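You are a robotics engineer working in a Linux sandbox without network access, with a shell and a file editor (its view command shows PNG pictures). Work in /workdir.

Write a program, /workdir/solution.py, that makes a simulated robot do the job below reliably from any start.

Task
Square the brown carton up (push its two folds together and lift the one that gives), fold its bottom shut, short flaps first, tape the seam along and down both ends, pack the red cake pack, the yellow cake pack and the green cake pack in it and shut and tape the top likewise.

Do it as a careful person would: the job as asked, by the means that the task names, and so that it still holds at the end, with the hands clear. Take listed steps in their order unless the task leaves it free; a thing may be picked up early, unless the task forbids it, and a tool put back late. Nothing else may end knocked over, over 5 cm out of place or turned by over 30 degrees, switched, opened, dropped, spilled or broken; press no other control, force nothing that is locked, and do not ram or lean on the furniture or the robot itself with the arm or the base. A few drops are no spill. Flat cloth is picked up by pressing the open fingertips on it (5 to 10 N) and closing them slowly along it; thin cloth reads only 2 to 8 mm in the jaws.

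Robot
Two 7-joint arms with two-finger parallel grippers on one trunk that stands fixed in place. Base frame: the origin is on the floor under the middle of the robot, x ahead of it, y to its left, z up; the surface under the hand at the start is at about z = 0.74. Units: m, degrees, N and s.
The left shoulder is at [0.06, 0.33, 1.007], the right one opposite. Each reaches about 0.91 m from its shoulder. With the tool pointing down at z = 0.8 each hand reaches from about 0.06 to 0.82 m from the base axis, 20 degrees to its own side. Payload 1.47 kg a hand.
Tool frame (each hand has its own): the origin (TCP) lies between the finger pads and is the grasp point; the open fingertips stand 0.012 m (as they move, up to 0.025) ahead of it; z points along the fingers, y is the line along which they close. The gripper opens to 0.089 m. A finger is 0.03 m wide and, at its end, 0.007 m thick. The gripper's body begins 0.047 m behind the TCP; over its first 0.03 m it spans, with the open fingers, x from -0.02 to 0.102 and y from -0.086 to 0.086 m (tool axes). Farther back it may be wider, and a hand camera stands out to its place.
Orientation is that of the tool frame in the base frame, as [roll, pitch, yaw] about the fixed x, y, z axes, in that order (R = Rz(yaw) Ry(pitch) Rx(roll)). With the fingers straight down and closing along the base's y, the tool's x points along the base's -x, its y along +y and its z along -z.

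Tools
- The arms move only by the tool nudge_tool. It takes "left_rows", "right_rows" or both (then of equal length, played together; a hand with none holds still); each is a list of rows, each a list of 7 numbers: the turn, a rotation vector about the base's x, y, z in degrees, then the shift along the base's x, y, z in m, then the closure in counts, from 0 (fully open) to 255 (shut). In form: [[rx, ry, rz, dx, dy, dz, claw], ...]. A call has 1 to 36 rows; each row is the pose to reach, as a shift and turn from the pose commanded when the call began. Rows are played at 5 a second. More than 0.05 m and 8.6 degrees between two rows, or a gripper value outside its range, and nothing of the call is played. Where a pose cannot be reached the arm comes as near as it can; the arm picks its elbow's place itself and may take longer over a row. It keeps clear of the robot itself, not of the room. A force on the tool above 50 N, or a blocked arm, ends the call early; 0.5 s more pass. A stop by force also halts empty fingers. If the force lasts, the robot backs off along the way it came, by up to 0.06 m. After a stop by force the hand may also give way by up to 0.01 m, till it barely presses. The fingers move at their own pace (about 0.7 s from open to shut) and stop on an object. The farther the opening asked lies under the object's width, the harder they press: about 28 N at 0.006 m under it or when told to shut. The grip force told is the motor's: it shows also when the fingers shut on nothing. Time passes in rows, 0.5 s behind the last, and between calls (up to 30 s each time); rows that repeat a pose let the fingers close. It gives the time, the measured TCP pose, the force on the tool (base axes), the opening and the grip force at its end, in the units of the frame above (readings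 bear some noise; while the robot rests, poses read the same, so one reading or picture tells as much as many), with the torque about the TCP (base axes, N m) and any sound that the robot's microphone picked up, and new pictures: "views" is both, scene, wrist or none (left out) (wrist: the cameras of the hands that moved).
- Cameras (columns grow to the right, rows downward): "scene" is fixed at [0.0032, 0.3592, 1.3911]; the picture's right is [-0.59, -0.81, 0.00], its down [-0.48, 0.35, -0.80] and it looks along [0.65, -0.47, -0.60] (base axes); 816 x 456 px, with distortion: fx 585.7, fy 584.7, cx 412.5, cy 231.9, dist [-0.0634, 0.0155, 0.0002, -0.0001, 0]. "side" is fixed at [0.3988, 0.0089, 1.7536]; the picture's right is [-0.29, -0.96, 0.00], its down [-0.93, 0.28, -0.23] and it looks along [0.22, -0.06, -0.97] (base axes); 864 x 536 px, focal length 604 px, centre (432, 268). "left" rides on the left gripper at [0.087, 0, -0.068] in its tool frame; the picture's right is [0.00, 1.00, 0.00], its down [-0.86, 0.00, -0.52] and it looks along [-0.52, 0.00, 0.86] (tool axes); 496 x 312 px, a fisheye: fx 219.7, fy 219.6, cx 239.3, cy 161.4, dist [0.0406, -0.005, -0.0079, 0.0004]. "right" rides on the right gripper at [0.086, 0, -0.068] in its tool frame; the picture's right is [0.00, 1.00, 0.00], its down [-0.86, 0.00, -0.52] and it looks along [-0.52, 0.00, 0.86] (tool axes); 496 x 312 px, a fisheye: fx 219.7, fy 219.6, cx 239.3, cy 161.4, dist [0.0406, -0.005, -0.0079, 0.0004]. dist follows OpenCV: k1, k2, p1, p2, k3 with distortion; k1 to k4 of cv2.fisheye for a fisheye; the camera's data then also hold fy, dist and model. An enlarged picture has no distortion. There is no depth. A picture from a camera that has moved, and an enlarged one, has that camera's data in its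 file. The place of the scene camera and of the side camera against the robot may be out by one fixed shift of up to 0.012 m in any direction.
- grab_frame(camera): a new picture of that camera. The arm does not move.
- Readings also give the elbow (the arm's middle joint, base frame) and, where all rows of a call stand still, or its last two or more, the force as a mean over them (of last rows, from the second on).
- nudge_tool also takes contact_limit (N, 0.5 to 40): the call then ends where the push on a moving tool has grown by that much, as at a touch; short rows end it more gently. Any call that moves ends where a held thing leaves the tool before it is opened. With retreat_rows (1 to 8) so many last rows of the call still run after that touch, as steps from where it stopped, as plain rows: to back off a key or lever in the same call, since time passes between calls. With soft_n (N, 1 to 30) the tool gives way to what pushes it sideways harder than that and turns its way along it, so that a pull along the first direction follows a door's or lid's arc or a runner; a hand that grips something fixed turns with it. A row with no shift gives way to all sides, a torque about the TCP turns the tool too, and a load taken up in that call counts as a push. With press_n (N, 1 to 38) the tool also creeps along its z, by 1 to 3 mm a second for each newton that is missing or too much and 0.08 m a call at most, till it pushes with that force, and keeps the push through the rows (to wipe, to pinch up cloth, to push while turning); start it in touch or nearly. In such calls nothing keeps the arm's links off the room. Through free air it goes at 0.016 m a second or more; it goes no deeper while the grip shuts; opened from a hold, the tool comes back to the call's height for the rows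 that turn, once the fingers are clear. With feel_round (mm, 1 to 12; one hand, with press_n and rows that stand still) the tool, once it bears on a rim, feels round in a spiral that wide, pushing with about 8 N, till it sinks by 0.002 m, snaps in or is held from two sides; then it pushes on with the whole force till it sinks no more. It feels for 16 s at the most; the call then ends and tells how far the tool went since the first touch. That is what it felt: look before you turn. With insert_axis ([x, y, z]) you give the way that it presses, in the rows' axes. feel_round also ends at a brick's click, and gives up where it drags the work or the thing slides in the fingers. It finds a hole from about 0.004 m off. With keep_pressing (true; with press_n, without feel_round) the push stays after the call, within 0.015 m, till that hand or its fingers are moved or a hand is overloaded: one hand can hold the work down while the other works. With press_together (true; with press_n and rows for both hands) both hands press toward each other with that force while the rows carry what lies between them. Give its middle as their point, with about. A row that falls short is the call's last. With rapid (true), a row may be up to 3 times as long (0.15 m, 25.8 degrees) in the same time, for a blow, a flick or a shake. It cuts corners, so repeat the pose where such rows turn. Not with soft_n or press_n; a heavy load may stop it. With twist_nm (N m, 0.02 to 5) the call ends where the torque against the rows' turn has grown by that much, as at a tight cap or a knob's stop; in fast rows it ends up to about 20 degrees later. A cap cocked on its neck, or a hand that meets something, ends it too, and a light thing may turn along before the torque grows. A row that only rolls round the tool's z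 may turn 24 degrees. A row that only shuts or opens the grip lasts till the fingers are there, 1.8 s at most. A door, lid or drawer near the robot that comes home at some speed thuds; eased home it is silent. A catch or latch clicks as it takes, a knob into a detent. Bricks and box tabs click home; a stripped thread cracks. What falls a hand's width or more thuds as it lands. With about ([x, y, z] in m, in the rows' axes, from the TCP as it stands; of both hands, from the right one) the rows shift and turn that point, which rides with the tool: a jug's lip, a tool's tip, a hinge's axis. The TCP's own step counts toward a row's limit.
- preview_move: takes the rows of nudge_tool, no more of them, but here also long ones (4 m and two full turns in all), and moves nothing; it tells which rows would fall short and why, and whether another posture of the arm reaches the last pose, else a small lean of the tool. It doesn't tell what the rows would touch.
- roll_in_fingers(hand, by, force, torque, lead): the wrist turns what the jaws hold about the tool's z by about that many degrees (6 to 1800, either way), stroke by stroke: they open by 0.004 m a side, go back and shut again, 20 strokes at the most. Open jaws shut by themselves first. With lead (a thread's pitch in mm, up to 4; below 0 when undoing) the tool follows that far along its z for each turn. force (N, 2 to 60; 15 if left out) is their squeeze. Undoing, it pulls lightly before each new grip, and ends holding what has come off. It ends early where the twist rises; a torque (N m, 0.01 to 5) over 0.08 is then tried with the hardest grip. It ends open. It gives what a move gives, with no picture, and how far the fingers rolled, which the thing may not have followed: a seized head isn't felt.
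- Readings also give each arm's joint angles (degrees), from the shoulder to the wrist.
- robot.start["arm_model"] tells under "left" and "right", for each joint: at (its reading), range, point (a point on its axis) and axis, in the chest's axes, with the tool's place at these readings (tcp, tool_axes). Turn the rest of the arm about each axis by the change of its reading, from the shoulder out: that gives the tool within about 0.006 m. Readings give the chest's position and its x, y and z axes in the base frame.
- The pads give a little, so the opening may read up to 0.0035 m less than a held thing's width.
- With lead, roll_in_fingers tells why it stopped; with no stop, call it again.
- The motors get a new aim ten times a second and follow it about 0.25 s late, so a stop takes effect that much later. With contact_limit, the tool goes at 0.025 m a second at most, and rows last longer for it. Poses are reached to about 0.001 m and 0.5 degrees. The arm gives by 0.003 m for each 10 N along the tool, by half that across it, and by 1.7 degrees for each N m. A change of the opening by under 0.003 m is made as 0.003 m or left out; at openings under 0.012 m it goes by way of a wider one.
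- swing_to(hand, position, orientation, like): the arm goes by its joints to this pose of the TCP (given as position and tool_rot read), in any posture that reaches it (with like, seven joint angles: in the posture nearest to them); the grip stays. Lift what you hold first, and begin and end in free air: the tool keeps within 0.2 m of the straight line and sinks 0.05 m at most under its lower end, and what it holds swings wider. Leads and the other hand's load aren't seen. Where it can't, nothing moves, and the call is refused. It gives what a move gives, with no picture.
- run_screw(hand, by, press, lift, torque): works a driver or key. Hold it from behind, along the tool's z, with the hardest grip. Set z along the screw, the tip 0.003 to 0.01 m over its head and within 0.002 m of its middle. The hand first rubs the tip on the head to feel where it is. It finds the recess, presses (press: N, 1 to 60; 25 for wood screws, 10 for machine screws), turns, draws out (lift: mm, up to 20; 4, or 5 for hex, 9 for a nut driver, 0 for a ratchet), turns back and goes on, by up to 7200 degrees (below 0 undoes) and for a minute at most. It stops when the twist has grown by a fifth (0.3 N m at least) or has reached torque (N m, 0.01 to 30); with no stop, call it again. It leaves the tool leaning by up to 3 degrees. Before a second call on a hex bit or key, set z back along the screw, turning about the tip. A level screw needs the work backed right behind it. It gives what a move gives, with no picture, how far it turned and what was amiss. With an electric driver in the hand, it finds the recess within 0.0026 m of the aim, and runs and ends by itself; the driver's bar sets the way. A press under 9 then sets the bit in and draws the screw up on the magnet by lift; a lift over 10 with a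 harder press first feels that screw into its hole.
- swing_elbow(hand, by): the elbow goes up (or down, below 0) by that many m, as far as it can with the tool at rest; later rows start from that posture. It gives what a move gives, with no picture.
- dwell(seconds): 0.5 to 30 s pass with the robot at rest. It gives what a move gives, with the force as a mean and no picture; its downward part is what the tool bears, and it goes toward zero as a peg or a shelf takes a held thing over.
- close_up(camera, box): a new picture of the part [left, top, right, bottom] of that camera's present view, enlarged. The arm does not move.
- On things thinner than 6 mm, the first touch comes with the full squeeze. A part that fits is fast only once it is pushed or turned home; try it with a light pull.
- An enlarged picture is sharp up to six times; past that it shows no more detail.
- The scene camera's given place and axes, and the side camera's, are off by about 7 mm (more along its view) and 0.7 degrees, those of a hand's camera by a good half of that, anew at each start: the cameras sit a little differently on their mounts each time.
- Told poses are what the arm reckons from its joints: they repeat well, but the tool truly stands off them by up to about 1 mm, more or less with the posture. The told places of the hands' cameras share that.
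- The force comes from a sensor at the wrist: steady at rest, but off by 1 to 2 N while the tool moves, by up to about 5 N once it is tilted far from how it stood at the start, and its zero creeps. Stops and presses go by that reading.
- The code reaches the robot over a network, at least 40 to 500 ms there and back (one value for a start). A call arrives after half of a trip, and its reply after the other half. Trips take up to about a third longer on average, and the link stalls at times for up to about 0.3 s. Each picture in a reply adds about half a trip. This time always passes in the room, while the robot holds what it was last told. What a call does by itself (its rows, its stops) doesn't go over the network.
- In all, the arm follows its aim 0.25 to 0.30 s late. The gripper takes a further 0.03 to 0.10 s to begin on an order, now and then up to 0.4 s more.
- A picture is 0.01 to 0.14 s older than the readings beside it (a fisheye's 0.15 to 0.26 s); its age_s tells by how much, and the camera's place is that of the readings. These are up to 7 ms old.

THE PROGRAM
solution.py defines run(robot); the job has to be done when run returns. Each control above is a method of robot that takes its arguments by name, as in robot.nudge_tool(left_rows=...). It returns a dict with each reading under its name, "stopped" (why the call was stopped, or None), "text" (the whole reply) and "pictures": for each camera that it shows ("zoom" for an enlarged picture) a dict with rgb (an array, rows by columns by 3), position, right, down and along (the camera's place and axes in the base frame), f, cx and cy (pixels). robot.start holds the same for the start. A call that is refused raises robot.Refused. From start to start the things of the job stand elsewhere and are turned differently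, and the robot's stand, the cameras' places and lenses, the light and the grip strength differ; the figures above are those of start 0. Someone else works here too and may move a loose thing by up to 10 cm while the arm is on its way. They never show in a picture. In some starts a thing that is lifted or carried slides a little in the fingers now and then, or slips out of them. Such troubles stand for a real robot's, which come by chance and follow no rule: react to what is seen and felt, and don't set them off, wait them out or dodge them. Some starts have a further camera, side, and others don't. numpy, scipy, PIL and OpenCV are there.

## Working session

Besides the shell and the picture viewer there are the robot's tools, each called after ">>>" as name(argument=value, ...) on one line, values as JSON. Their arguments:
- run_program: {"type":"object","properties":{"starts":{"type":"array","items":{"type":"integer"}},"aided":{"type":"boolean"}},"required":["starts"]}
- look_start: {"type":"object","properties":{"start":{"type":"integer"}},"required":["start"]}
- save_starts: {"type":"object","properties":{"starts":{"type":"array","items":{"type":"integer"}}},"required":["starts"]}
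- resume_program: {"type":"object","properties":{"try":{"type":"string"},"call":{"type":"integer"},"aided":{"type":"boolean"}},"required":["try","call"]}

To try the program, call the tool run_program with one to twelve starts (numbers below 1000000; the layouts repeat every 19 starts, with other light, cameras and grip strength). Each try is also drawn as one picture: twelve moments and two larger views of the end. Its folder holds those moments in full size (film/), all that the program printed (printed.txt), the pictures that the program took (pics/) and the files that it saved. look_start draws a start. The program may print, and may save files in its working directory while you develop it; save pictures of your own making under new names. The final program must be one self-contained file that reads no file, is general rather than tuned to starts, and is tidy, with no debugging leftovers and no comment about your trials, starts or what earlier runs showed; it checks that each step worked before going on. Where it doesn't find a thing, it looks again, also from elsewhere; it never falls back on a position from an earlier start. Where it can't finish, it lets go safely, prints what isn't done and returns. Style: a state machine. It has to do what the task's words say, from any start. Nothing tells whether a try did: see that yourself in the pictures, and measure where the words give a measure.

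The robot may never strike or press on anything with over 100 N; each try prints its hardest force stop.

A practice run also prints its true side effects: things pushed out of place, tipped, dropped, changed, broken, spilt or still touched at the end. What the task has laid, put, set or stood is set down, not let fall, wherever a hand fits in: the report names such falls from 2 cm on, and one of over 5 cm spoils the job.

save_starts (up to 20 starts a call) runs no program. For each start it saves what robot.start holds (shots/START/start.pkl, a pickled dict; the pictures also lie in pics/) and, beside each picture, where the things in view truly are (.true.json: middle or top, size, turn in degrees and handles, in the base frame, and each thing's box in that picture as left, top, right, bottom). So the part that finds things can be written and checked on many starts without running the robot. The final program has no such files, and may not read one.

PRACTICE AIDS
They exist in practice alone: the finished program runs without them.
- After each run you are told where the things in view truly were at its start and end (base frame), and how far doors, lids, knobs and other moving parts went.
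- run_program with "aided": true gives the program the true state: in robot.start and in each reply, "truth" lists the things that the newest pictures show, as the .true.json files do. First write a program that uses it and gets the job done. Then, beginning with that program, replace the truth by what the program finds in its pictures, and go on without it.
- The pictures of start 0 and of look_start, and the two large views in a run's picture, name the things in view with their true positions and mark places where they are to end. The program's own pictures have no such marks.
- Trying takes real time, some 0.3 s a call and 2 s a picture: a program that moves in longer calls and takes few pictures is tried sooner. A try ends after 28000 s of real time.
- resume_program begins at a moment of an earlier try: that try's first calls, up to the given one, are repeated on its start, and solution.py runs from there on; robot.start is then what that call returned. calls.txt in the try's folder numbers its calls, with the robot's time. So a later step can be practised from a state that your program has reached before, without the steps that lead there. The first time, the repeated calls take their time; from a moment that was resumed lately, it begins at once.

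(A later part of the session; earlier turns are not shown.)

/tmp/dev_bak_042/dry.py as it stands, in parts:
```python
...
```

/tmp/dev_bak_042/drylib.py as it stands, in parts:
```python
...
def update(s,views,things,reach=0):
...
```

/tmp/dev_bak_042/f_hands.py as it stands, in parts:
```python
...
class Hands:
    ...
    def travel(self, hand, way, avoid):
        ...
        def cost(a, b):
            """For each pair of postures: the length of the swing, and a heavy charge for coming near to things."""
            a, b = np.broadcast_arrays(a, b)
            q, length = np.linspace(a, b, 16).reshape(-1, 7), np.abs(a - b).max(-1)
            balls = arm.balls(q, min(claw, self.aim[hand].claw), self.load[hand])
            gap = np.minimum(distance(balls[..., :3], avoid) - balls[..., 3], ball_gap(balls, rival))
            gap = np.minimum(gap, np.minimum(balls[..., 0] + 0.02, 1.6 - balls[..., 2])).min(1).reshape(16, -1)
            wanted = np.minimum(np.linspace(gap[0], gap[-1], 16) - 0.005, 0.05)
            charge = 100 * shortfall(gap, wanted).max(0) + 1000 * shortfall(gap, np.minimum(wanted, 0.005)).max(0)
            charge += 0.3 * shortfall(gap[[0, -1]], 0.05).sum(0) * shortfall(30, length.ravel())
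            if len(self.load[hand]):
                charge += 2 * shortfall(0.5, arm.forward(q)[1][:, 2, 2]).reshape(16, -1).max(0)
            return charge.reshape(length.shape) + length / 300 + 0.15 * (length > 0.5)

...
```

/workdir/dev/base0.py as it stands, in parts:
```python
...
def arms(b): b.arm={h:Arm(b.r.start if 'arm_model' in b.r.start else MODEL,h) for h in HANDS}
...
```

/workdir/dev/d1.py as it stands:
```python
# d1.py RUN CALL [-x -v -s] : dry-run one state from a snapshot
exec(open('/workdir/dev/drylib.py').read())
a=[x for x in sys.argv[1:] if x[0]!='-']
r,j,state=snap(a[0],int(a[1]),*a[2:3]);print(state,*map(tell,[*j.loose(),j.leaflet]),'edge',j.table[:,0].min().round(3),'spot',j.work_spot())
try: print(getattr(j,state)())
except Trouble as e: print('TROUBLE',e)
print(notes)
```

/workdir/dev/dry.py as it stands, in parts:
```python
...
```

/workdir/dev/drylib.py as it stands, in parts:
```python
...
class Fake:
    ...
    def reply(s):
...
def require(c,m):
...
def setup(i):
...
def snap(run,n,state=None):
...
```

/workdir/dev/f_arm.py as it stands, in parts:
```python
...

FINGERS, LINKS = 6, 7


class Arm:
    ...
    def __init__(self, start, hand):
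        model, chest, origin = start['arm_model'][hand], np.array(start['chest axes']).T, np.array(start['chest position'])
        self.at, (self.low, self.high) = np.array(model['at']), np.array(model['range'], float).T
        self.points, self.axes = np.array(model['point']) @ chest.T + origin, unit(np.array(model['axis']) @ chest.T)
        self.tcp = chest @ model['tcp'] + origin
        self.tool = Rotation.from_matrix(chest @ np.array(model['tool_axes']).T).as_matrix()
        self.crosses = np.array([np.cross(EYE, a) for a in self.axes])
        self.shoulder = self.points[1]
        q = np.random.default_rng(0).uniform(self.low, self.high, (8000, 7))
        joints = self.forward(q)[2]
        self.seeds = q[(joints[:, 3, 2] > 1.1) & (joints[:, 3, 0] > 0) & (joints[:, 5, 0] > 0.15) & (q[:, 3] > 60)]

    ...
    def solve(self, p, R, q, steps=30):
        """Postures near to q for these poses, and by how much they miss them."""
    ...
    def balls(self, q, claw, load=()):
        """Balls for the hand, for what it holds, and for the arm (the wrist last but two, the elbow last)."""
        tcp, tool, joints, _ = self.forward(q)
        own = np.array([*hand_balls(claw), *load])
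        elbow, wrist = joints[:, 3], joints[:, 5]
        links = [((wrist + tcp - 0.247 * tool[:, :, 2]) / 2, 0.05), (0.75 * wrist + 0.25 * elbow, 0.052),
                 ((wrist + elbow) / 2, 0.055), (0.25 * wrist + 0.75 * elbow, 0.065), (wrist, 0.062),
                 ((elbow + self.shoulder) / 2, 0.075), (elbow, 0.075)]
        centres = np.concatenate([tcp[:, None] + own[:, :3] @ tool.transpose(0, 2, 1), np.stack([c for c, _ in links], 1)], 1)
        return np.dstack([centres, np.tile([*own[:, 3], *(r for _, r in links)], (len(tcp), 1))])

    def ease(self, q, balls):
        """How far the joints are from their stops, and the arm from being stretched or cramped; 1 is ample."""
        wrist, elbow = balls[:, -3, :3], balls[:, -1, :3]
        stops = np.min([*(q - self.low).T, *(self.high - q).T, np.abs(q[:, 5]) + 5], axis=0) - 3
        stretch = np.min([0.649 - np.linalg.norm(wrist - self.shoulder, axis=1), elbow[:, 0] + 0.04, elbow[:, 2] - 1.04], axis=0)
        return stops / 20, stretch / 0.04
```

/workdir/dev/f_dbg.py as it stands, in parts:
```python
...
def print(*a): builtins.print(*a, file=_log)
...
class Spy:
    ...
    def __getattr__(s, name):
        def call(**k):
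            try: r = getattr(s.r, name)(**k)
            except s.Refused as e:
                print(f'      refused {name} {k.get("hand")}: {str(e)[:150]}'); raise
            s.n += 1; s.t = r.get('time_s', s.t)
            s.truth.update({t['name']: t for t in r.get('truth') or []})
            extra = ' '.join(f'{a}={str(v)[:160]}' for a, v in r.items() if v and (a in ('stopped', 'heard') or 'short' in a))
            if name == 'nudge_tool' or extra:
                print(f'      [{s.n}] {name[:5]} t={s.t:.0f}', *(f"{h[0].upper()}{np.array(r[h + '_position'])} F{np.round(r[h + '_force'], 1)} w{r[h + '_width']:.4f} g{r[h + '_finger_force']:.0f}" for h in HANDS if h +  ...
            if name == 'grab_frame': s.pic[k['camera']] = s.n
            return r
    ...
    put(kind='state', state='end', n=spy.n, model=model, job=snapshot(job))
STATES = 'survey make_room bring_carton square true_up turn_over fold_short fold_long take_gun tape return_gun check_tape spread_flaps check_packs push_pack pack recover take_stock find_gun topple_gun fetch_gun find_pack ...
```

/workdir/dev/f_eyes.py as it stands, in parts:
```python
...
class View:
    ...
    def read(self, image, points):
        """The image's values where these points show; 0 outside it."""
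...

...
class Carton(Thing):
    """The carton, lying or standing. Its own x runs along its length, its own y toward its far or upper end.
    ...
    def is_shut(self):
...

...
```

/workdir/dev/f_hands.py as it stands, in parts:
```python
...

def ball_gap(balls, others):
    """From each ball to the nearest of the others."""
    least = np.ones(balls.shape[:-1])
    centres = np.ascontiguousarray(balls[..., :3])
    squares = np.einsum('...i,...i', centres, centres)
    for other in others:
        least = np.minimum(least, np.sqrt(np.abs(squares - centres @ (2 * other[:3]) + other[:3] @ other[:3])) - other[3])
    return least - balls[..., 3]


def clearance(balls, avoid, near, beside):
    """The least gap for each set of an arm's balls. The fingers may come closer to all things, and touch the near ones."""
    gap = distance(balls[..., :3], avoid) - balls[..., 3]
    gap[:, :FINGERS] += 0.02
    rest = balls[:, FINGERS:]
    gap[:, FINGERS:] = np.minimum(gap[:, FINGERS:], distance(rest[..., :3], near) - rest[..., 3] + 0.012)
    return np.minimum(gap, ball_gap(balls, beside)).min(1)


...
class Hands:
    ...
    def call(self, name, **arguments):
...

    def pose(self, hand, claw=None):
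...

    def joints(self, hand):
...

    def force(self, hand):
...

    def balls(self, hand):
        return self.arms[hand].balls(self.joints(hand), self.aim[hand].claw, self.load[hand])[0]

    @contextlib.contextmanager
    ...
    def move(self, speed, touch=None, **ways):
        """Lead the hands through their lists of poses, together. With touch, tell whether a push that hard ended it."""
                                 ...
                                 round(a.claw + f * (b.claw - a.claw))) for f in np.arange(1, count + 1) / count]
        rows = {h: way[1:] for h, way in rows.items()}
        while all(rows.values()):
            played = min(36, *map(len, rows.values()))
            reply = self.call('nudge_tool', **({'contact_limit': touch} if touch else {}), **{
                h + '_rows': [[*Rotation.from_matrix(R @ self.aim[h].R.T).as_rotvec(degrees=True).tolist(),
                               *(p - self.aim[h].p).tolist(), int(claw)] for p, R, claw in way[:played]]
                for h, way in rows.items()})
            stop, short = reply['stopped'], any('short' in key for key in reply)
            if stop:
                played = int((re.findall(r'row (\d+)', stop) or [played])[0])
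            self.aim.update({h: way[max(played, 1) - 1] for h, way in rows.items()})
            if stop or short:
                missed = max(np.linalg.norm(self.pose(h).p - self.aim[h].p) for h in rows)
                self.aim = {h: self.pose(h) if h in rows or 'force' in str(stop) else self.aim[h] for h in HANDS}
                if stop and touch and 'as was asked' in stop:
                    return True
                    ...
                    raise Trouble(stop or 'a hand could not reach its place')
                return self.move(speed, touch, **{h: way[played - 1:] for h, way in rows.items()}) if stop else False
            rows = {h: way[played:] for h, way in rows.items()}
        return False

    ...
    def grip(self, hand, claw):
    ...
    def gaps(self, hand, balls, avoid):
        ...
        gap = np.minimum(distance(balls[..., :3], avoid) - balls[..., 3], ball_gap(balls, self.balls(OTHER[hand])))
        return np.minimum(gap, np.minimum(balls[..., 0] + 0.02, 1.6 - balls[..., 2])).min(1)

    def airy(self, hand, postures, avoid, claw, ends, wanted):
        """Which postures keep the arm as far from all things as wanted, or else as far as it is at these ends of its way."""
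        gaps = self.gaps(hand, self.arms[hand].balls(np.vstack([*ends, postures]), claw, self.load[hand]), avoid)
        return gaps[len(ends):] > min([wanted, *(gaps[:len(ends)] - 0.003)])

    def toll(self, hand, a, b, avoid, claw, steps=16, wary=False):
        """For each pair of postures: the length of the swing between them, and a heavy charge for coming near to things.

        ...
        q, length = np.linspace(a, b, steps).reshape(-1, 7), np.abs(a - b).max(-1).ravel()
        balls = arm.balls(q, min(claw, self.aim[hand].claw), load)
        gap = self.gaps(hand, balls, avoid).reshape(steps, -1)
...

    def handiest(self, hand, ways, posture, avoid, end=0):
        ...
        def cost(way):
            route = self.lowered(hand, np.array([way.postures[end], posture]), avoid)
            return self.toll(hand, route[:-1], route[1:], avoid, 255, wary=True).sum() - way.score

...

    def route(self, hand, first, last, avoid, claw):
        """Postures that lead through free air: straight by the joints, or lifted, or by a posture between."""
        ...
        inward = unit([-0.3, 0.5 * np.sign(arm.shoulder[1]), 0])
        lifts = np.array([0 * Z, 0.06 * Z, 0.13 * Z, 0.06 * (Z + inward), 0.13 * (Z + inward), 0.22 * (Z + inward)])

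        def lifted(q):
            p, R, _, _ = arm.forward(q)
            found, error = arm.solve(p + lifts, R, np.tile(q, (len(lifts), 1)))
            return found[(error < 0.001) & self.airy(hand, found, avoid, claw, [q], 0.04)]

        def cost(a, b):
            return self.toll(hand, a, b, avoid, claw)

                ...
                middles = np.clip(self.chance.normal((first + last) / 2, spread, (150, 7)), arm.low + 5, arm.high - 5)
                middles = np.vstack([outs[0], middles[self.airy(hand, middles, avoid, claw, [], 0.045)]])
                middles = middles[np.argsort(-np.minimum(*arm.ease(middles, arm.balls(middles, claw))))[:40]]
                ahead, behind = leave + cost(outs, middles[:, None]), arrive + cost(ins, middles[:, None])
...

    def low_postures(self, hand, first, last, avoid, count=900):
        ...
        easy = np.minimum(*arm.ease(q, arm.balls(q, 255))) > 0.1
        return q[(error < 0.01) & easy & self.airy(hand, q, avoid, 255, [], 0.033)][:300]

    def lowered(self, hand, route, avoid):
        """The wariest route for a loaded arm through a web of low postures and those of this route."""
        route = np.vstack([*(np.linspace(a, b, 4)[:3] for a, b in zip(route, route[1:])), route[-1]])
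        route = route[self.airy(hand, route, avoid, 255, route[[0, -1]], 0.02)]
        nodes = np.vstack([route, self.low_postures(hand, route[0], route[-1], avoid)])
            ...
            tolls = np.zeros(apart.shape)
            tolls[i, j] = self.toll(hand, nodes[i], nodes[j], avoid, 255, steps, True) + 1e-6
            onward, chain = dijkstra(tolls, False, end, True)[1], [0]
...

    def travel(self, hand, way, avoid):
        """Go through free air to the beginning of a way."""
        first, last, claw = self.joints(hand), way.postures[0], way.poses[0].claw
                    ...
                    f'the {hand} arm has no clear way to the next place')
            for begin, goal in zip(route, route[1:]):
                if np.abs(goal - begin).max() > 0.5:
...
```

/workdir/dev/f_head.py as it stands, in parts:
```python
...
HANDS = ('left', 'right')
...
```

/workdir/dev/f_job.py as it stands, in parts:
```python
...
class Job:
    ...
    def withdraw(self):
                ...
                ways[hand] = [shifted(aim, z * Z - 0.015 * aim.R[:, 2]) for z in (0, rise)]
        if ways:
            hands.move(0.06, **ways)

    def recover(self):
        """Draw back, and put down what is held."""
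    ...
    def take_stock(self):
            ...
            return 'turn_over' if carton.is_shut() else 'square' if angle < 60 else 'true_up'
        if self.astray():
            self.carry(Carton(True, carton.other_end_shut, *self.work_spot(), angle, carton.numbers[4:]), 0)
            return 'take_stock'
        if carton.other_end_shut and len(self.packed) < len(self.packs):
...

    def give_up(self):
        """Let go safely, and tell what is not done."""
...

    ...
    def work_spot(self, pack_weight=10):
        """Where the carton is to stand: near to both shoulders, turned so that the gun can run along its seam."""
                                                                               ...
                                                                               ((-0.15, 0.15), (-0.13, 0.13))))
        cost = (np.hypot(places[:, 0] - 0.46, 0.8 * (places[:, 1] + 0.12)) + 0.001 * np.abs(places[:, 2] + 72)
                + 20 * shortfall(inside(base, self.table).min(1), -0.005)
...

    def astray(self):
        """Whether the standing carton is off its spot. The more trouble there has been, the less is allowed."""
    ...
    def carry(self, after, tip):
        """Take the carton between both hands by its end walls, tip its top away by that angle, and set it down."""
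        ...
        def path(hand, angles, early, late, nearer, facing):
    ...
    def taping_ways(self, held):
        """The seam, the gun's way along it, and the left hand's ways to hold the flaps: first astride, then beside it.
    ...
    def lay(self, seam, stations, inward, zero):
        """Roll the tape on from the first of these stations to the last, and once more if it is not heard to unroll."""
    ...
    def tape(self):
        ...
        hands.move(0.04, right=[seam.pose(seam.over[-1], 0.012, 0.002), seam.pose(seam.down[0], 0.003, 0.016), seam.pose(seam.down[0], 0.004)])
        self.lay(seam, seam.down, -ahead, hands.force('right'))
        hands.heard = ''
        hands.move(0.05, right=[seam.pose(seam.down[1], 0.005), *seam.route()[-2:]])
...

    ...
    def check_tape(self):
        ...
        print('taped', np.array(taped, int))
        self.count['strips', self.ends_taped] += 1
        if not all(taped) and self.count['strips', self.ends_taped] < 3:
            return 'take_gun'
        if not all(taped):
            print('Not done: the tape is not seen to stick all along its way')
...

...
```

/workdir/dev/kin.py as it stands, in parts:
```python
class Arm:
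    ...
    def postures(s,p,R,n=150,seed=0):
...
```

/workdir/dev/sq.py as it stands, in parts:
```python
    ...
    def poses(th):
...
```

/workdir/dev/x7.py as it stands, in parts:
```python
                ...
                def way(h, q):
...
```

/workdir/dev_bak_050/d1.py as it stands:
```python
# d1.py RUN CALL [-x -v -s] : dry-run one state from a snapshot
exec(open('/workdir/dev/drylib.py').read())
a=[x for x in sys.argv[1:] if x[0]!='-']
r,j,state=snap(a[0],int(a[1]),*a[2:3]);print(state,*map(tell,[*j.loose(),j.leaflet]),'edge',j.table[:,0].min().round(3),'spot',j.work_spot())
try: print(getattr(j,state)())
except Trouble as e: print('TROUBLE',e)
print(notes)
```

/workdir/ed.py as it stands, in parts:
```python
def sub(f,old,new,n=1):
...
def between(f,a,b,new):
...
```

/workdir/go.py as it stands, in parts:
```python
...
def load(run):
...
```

```bash
cd /workdir; export OMP_NUM_THREADS=1; cat ed.py; cp -r dev dev_bak_052
cat > /tmp/e1.py <<'E'
import sys; sys.path.insert(0,'/workdir')
from ed import *
sub('f_arm',"""        self.shoulder = self.points[1]
""","""        self.shoulder, self.high[5] = self.points[1], min(self.high[5], 163)
""")
sub('f_arm',"(elbow, 0.075)]","(elbow, 0.09)]")
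sub('f_arm','''    def ease(self, q, balls):''','''    def off_trunk(self, balls):
        """How far the hand and the forearm keep from the two shoulders."""
        return ball_gap(balls[:, :-2], np.array([[*self.shoulder * [1, side, 1], 0.14] for side in (-1, 1)])).min(1)

    def ease(self, q, balls):''')
sub('f_arm',"""        stretch = np.min([0.649 - np.linalg.norm(wrist - self.shoulder, axis=1), elbow[:, 0] + 0.04, elbow[:, 2] - 1.04], axis=0)
""","""        stretch = np.min([0.649 - np.linalg.norm(wrist - self.shoulder, axis=1), self.off_trunk(balls),
                          elbow[:, 0] + 0.04, elbow[:, 2] - 1.04], axis=0)
""")
s=open('/workdir/dev/f_hands.py').read()
a=s.index('def ball_gap');b=s.index('def clearance');f=s[a:b]
open('/workdir/dev/f_hands.py','w').write(s[:a]+s[b:])
sub('f_arm',"FINGERS, LINKS = 6, 7\n",f+"FINGERS, LINKS = 6, 7\n")
between('f_hands',"            stop, short = reply['stopped']","            rows = {h: way[played:]","""            stop, short = reply['stopped'], ''.join(reply[key] for key in reply if 'out of reach' in key)
            played = max(int((re.findall(r'row (\\d+)', stop or short) or [played])[0]), 1)
            self.aim.update({h: way[played - 1] for h, way in rows.items()})
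            if stop or short:
                missed = max(np.linalg.norm(self.pose(h).p - self.aim[h].p) for h in rows)
                self.aim = {h: self.pose(h) if h in rows or 'force' in str(stop) else self.aim[h] for h in HANDS}
                if stop and touch and 'as was asked' in stop:
                    return True
                require(not stop or 'left the tool' in stop and not any(len(self.load[h]) for h in rows), stop)
                require(missed < 0.04, 'a hand could not reach its place')
                rest = {h: way[played - 1:] if stop else way[played:][::-3][::-1] for h, way in rows.items()}
                return all(rest.values()) and self.move(speed, touch, **rest)
""")
sub('f_hands',"""        return np.minimum(gap, np.minimum(balls[..., 0] + 0.02, 1.6 - balls[..., 2])).min(1)
""","""        gap = np.minimum(gap, np.minimum(balls[..., 0] + 0.02, 1.6 - balls[..., 2])).min(1)
        return np.minimum(gap, self.arms[hand].off_trunk(balls) + 0.015)
""")
sub('f_hands',"def airy(self, hand, postures, avoid, claw, ends, wanted):","def airy(self, hand, postures, avoid, ends, wanted):")
sub('f_hands',"self.arms[hand].balls(np.vstack([*ends, postures]), claw, self.load[hand]), avoid)","self.balls_at(hand, np.vstack([*ends, postures])), avoid)")
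sub('f_hands',"""    def balls(self, hand):
        return self.arms[hand].balls(self.joints(hand), self.aim[hand].claw, self.load[hand])[0]
""","""    def balls_at(self, hand, postures):
        return self.arms[hand].balls(postures, self.aim[hand].claw, self.load[hand])

    def balls(self, hand):
        return self.balls_at(hand, self.joints(hand))[0]
""")
sub('f_hands',"def toll(self, hand, a, b, avoid, claw, steps=16","def toll(self, hand, a, b, avoid, steps=16")
sub('f_hands',"balls = arm.balls(q, min(claw, self.aim[hand].claw), load)","balls = self.balls_at(hand, q)")
sub('f_hands',"route[1:], avoid, 255, wary=True)","route[1:], avoid, wary=True)")
sub('f_hands',"def route(self, hand, first, last, avoid, claw):","def route(self, hand, first, last, avoid):")
sub('f_hands',"""            found, error = arm.solve(p + lifts, R, np.tile(q, (len(lifts), 1)))
            return found[(error < 0.001) & self.airy(hand, found, avoid, claw, [q], 0.04)]
""","""            places = p + np.vstack([lifts, -0.08 * R[:, :, 2], -0.15 * R[:, :, 2]])
            found, error = arm.solve(places, R, np.tile(q, (len(places), 1)))
            return np.vstack([q, found[(error < 0.001) & self.airy(hand, found, avoid, [q], 0.04)]])
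""")
sub('f_hands',"np.array([0 * Z, 0.06 * Z,","np.array([0.06 * Z,")
sub('f_hands',"return self.toll(hand, a, b, avoid, claw)","return self.toll(hand, a, b, avoid)")
sub('f_hands',"self.airy(hand, middles, avoid, claw, [], 0.045)","self.airy(hand, middles, avoid, [], 0.045)")
sub('f_hands',"arm.ease(middles, arm.balls(middles, claw))","arm.ease(middles, self.balls_at(hand, middles))")
sub('f_hands',"self.airy(hand, q, avoid, 255, [], 0.033)","self.airy(hand, q, avoid, [], 0.033)")
sub('f_hands',"self.airy(hand, route, avoid, 255, route[[0, -1]], 0.02)","self.airy(hand, route, avoid, route[[0, -1]], 0.02)")
sub('f_hands',"nodes[j], avoid, 255, steps, True)","nodes[j], avoid, steps, True)")
between('f_hands','''        """Go through free air to the beginning of a way."""''',"            for begin, goal in zip(route",'''        """Go through free air to the beginning of a way. The jaws close before they set out, and open once they are there."""
        first, last, claw = self.joints(hand), way.postures[0], way.poses[0].claw
        if np.abs(first - last).max() > 1:
            if claw > self.aim[hand].claw:
                self.grip(hand, claw)
            route = self.route(hand, first, last, avoid)
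            if len(self.load[hand]):
                route = self.lowered(hand, route, avoid)
            require(self.toll(hand, route[:-1], route[1:], avoid).sum() < 10,
                    f'the {hand} arm has no clear way to the next place')
''')
sub('f_dbg',"or 'short' in a))","or 'reach' in a))")
# job
sub('f_job',"""        if ways:
            hands.move(0.06, **ways)
""","""        if ways:
            with contextlib.suppress(Trouble):
                hands.move(0.06, **ways)
""")
between('f_job',"        if self.astray():\n            self.carry(","    def give_up",'''        unpacked = carton.other_end_shut and len(self.packed) < len(self.packs)
        if carton.is_shut() and not unpacked:
            return 'check_tape'
        if self.astray():
            return 'straighten'
        return 'spread_flaps' if unpacked else 'fold_short' if short < 45 else 'fold_long' if long < 25 else 'take_gun'

    def straighten(self):
        """Set the standing carton back on its spot."""
        carton = self.carton
        self.carry(Carton(True, carton.other_end_shut, *self.work_spot(), carton.numbers[3], carton.numbers[4:]), 0)
        return 'take_stock'

''')
sub('f_job',"""        if self.astray():
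            return 'take_stock'
""","""        if self.astray():
            return 'straighten'
""")
sub('f_job',"""        self.count['strips', self.ends_taped] += 1
        if not all(taped) and self.count['strips', self.ends_taped] < 3:
            return 'take_gun'
""","""        if not all(taped) and self.count['strips', carton.other_end_shut] < 3:
            return 'straighten' if self.astray() else 'take_gun'
""")
sub('f_job',"""        self.lay(seam, seam.down, -ahead, hands.force('right'))
""","""        self.count['strips', carton.other_end_shut] += 1
        self.lay(seam, seam.down, -ahead, hands.force('right'))
""")
sub('f_dbg',"recover take_stock","recover take_stock straighten")
E
python3 /tmp/e1.py; grep -n "toll(\|airy(\|\.route(" dev/*.py | grep -v "^dev/f_hands" | cut -c1-140; (python3 dev/d1.py 052_start15 637 tape -v -x; python3 dev/d1.py 052_start10 773 tape -v -x) 2>&1 | cut -c1-220
```

```text
def sub(f,old,new,n=1):
    s=open(f'/workdir/dev/{f}.py').read();assert old in s,(f,old);open(f'/workdir/dev/{f}.py','w').write(s.replace(old,new,n))
def between(f,a,b,new):
    s=open(f'/workdir/dev/{f}.py').read();i=s.index(a);k=s.index(b,i) if b else len(s);open(f'/workdir/dev/{f}.py','w').write(s[:i]+new+s[k:])
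dev/f_job.py:796:        ways = hands.plans('right', [(112,), (100,), (88,)], lambda rake: Seam(carton, held, rake).route(), room, seeds=80)
dev/f_job.py:850:        hands.move(0.08, right=[*seam.route()[:2], seam.pose(seam.up[0], -0.004)])
dev/f_job.py:865:        hands.move(0.05, right=[seam.pose(seam.down[1], 0.005), *seam.route()[-2:]])
dev/g1.py:12:    w=_plans(H,'right',[(100,)],lambda rake:[Seam(j.carton,held,rake).pose(Seam(j.carton,held,rake).up[0],-.05,.0),*Seam(j.cart
tape Carton[ 0.47 -0.17][-66.3  90.   87.   87.   54.6  51.1] q0.93/310 red[ 0.5  -0.24 23.52] q0.74/52 yellow[ 0.44 -0.09 23.39] q0.58/55 green[ 0.47 -0.17 23.39] q0.77/38 Leaflet[  0.81  -0.26 -89.  ] q0.74/645 edge 0.
     r:taping_ways.<lambda>
       ? (100,) 0.88 k2 load-avoid0@[0.5  0.   0.37] [106. -78. -65. 107. 107. -67.  20.]
     l:taping_ways.pin (0.03, -40, 60, 180) [0.55 1.5  1.5  1.5 ] [-26.  58.  68. 104.  13.  36. -94.]
     l:taping_ways.straddle (0.075, 45, 1) [1.5 1.5 1.5 1.5] [-91. -30. 111. 116. -90. -50. -99.]
return_gun
['r:taping_ways.<lambda> j0.2']
tape Carton[ 0.46 -0.12][-73.8  89.5  87.   87.   54.9  50.3] q0.96/306 red[ 0.49 -0.19 16.8 ] q0.72/35 yellow[ 0.43 -0.05 18.15] q0.59/44 green[ 0.46 -0.12 16.68] q0.81/52 Leaflet[  0.8   -0.1  -93.69] q0.72/642 edge 0.
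     r:taping_ways.<lambda>
       ? (88,) 0.88 k11 load-avoid0@[0.5  0.   0.37] [  66.  -56.  -62.  148.  -74.   38. -146.]
     l:taping_ways.pin (0.03, -40, 60, 180) [0.55 1.5  1.5  1.48] [-31.  63.  71. 102.   4.  47. -93.]
     l:taping_ways.straddle (0.075, 45, 1) [1.5 1.5 1.5 1.5] [  45.   14.  -24.  118. -108.  -41. -105.]
return_gun
['r:taping_ways.<lambda> r0.1']
```

```bash
cd /workdir; export OMP_NUM_THREADS=1; cat > dev/d9.py <<'E'
exec(open('/workdir/dev/drylib.py').read())
r,j,state=snap('052_start10',773,'tape');H=j.hands
j.packs=[];j.packed={};j.leaflet.numbers[0]=1.5
for x in [float(a) for a in sys.argv[1:]]:
  for y in (-.10,-.14,-.18,-.22):
    out=[]
    for yaw in (-58,-65,-72,-80):
        j.carton.numbers[:3]=x,y,yaw
        try:
            seam,w,f,s=j.taping_ways(j.held)
            t=H.arms['right'].off_trunk(w.balls).min()
            out.append('%3d j%.1f r%.1f t%3.0f p%.1f/%.1f'%(w.option[0],w.margins[1],w.margins[2],t*1000,s.margins.min(),f.margins.min()))
        except Trouble as e: out.append(' '*26+'-')
    print(x,y,' | '.join(out),flush=True)
E
(python3 dev/d9.py .44 .48 > /tmp/a.txt &  python3 dev/d9.py .52 .58 > /tmp/b.txt; wait); cat /tmp/a.txt /tmp/b.txt
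```

```text
0.44 -0.1  88 j0.3 r0.5 t 19 p0.5/0.6 |                           - |                           - | 100 j1.1 r-0.1 t -5 p0.4/0.8
0.44 -0.14  88 j0.0 r1.1 t 46 p0.6/0.9 |  88 j0.5 r0.6 t 25 p0.5/1.5 |  88 j1.0 r0.2 t  9 p0.5/1.5 |  88 j1.1 r0.1 t 15 p0.5/1.5
0.44 -0.18 100 j0.5 r0.0 t  0 p0.6/0.9 |  88 j0.1 r0.7 t 39 p0.5/1.5 |  88 j0.6 r0.2 t 34 p0.5/1.5 | 112 j0.0 r0.0 t 22 p0.4/1.1
0.44 -0.22 100 j0.7 r1.0 t 40 p0.6/1.1 | 112 j0.6 r0.0 t  1 p0.5/1.0 | 100 j0.0 r0.2 t 39 p0.5/0.8 | 100 j0.6 r0.4 t 16 p0.4/0.8
0.48 -0.1  88 j0.6 r0.7 t 28 p0.6/0.7 |  88 j0.7 r0.2 t  8 p0.5/0.4 |  88 j1.2 r0.2 t  7 p0.5/1.5 | 100 j1.3 r0.7 t 29 p0.3/0.8
0.48 -0.14  88 j0.3 r0.9 t 61 p0.6/0.6 |  88 j0.4 r1.0 t 38 p0.5/0.3 |  88 j0.9 r0.8 t 32 p0.5/1.5 |  88 j1.4 r0.9 t 44 p0.4/1.5
0.48 -0.18 112 j0.5 r0.1 t  4 p0.6/1.3 |  88 j0.0 r1.4 t 56 p0.5/1.5 | 112 j0.8 r0.5 t 41 p0.5/1.0 |  88 j1.2 r0.5 t 43 p0.5/1.5
0.48 -0.22  88 j1.0 r1.0 t 42 p0.6/0.7 | 100 j0.9 r0.3 t 13 p0.5/0.8 | 100 j1.0 r0.7 t 26 p0.4/0.8 | 112 j0.7 r0.6 t 81 p0.4/1.3
0.52 -0.1  88 j0.4 r1.1 t 42 p0.6/0.7 |  88 j0.5 r0.8 t 32 p0.5/1.5 |  88 j1.1 r0.9 t 38 p0.5/1.5 | 100 j1.2 r1.1 t 61 p0.4/0.8
0.52 -0.14  88 j0.1 r1.5 t 69 p0.6/0.7 |  88 j0.7 r0.9 t 58 p0.5/1.5 |  88 j0.8 r1.5 t 60 p0.5/1.5 |  88 j1.3 r1.5 t 59 p0.3/1.5
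0.52 -0.18  88 j1.4 r0.4 t 15 p0.6/0.7 | 112 j1.0 r0.5 t 21 p0.5/1.0 |  88 j0.4 r1.5 t 65 p0.5/1.5 |  88 j1.0 r1.3 t 58 p0.3/1.5
0.52 -0.22 100 j0.7 r1.0 t 52 p0.5/0.9 | 100 j1.2 r0.9 t 36 p0.5/0.8 | 100 j1.0 r1.2 t 49 p0.4/0.8 |  88 j0.7 r1.0 t 60 p0.3/1.5
0.58 -0.1  88 j0.9 r0.7 t 59 p0.4/1.5 |  88 j0.8 r1.5 t 74 p0.5/1.5 |  88 j0.9 r1.5 t 83 p0.3/1.5 | 100 j0.9 r0.7 t 77 p-0.1/0.9
0.58 -0.14  88 j0.4 r0.7 t 77 p0.4/0.6 |  88 j0.5 r1.5 t 86 p0.5/1.5 |  88 j0.5 r1.5 t 81 p0.3/1.5 |  88 j1.0 r1.5 t 75 p-0.1/0.4
0.58 -0.18  88 j0.9 r1.0 t 64 p0.4/0.6 | 100 j0.8 r1.1 t104 p0.4/0.8 |  88 j0.8 r1.5 t 84 p0.3/1.5 |  88 j0.7 r1.5 t 73 p-0.1/0.4
0.58 -0.22  88 j1.2 r1.0 t 83 p0.4/0.6 |  88 j1.1 r1.5 t 90 p0.4/0.4 | 100 j0.8 r0.9 t121 p0.4/0.8 |  88 j0.7 r1.5 t 77 p-0.1/0.4
```

```bash
cd /workdir; export OMP_NUM_THREADS=1; python3 - <<'E'
import sys; sys.path.insert(0,'/workdir')
from ed import *
sub('f_job',"np.hypot(places[:, 0] - 0.46, 0.8 * (places[:, 1] + 0.12))","np.hypot(places[:, 0] - 0.5, 0.8 * (places[:, 1] + 0.13))")
E
(python3 dev/dry.py 0 1 2 3 4 5 6 7 8 9 > /tmp/a.txt 2>&1 &  python3 dev/dry.py 10 11 12 13 14 15 16 17 18 > /tmp/b.txt 2>&1; wait); cat /tmp/a.txt /tmp/b.txt | cut -c1-330
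```

```text
0 slides 0 drags 1 flat [  0.5   -0.14 -85.  ] spot [  0.5   -0.14 -72.  ] t=864 swung=7167 cpu=40 
1 slides 0 drags 0 flat [   0.53   -0.09 -103.54] spot [  0.5   -0.13 -72.  ] t=857 swung=6937 cpu=37 l:carry.make c0.2
2 slides 0 drags 1 flat [  0.46  -0.14 -95.  ] spot [  0.47  -0.15 -72.  ] t=859 swung=6919 cpu=44 r:square.<lambda> c0.2; r:carry.make c0.2
3 slides 2 drags 0 flat [   0.48   -0.18 -103.55] spot [  0.5   -0.13 -72.  ] t=871 swung=6904 cpu=39 l:pack.<lambda> NONE
4 slides 1 drags 1 flat [  0.53  -0.12 -85.  ] spot [  0.53  -0.13 -72.  ] t=871 swung=6937 cpu=38 
5 slides 0 drags 1 flat [  0.49  -0.09 -85.  ] spot [  0.5   -0.13 -72.  ] t=852 swung=6858 cpu=36 
6 slides 0 drags 1 flat [  0.56  -0.09 -90.  ] spot [  0.54  -0.13 -72.  ] t=870 swung=7412 cpu=42 r:square.<lambda> c0.2; l:pack.<lambda> r0.1
7 slides 1 drags 1 flat [  0.52  -0.12 -85.  ] spot [  0.52  -0.13 -72.  ] t=870 swung=6933 cpu=44 l:carry.make c0.2
8 slides 2 drags 1 flat [  0.5   -0.12 -85.  ] spot [  0.5   -0.13 -72.  ] t=924 swung=7898 cpu=44 l:carry.make j0.1; l:pack.<lambda> r-0.1
9 slides 0 drags 1 flat [  0.5   -0.12 -85.  ] spot [  0.5   -0.13 -72.  ] t=865 swung=7046 cpu=39 l:carry.make c0.2
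10 slides 2 drags 1 flat [  0.5   -0.12 -90.  ] spot [  0.5   -0.13 -72.  ] t=890 swung=7368 cpu=42 
11 slides 3 drags 1 flat [  0.5   -0.14 -85.  ] spot [  0.5   -0.13 -72.  ] t=912 swung=7312 cpu=41 l:carry.make c0.2; l:pack.<lambda> NONE
12 slides 1 drags 0 flat [  0.52  -0.17 -90.22] spot [  0.5   -0.13 -72.  ] t=875 swung=7136 cpu=36 
13 slides 2 drags 1 flat [  0.53  -0.15 -85.  ] spot [  0.53  -0.15 -72.  ] t=906 swung=7693 cpu=44 l:pack.<lambda> NONE
14 slides 1 drags 1 flat [  0.58  -0.06 -85.  ] spot [  0.58  -0.13 -72.  ] t=873 swung=7350 cpu=38 l:pack.<lambda> NONE
15 slides 3 drags 1 flat [  0.49  -0.14 -85.  ] spot [  0.5   -0.13 -65.  ] t=895 swung=7157 cpu=41 l:pack.<lambda> c0.2; l:pack.<lambda> NONE
16 slides 0 drags 1 flat [  0.49  -0.12 -85.  ] spot [  0.5   -0.13 -72.  ] t=880 swung=7326 cpu=43 l:carry.make c0.2
17 slides 0 drags 1 flat [  0.43  -0.08 -90.  ] spot [  0.5   -0.13 -72.  ] t=887 swung=7679 cpu=38 r:carry.make c0.1; r:push_pack.back c0.1; pair l:push_pack.push 0.1
18 slides 1 drags 1 flat [  0.58  -0.17 -85.  ] spot [  0.58  -0.17 -72.  ] t=862 swung=7185 cpu=40 l:pack.<lambda> r0.0; l:push_pack.push r-0.0; pair l:push_pack.push -0.0
```

```bash
cd /workdir; export OMP_NUM_THREADS=1; cat > dev/d10.py <<'E'
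exec(open('/workdir/dev/drylib.py').read())
flaps=dict(open=(0,0,0,0),spread=(0,0,-25,-25),shut=(90,)*4,half=(87,87,50,50))[sys.argv[1]]
for x,y in ((.5,-.13),(.6,-.13),(.5,-.23),(.5,-.03),(.42,-.13),(.66,-.2)):
    out=[]
    for yaw in (-10,-25,-40,-55,-90,-105,-120,-135):
        r,j=setup(0);j.leaflet.numbers[0]=1.5
        for p in j.packs: p.numbers[:2]=2,2
        j.carton=Carton(True,True,x,y,yaw,90,flaps)
        try: j.straighten();out.append('  ok')
        except Trouble as e: out.append('  -'+str(e)[4])
    print(x,y,*out,flush=True)
E
(python3 dev/d10.py spread > /tmp/a.txt 2>&1 &  python3 dev/d10.py shut > /tmp/b.txt 2>&1; wait); cat /tmp/a.txt /tmp/b.txt; grep -h "has moved\|not where" runs/0[45]*/log.txt | sort | uniq -c
```

```text
0.5 -0.13   ok   ok   ok   ok   ok   ok   ok   ok
0.6 -0.13   -r   -r   ok   ok   ok   ok   ok   ok
0.5 -0.23   ok   ok   ok   ok   ok   ok   ok   ok
0.5 -0.03   -r   ok   ok   ok   ok   ok   ok   ok
0.42 -0.13   ok   ok   ok   ok   ok   ok   ok   -r
0.66 -0.2   -r   -r   -r   ok   ok   ok   ok   -l
0.5 -0.13   ok   ok   ok   ok   ok   ok   ok   ok
0.6 -0.13   -r   -r   ok   ok   ok   ok   ok   ok
0.5 -0.23   ok   ok   ok   ok   ok   ok   ok   ok
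0.5 -0.03   -r   ok   ok   ok   ok   ok   ok   ok
0.42 -0.13   ok   ok   ok   ok   ok   ok   ok   -r
0.66 -0.2   -r   -r   -r   ok   ok   ok   ok   -l
      1 bring_carton: the carton has moved
      2 fold_long: the carton has moved
      1 pack: the carton has moved
      2 pack: the green pack is not where it was
      1 tape: the carton has moved
      3 true_up: the carton has moved
```

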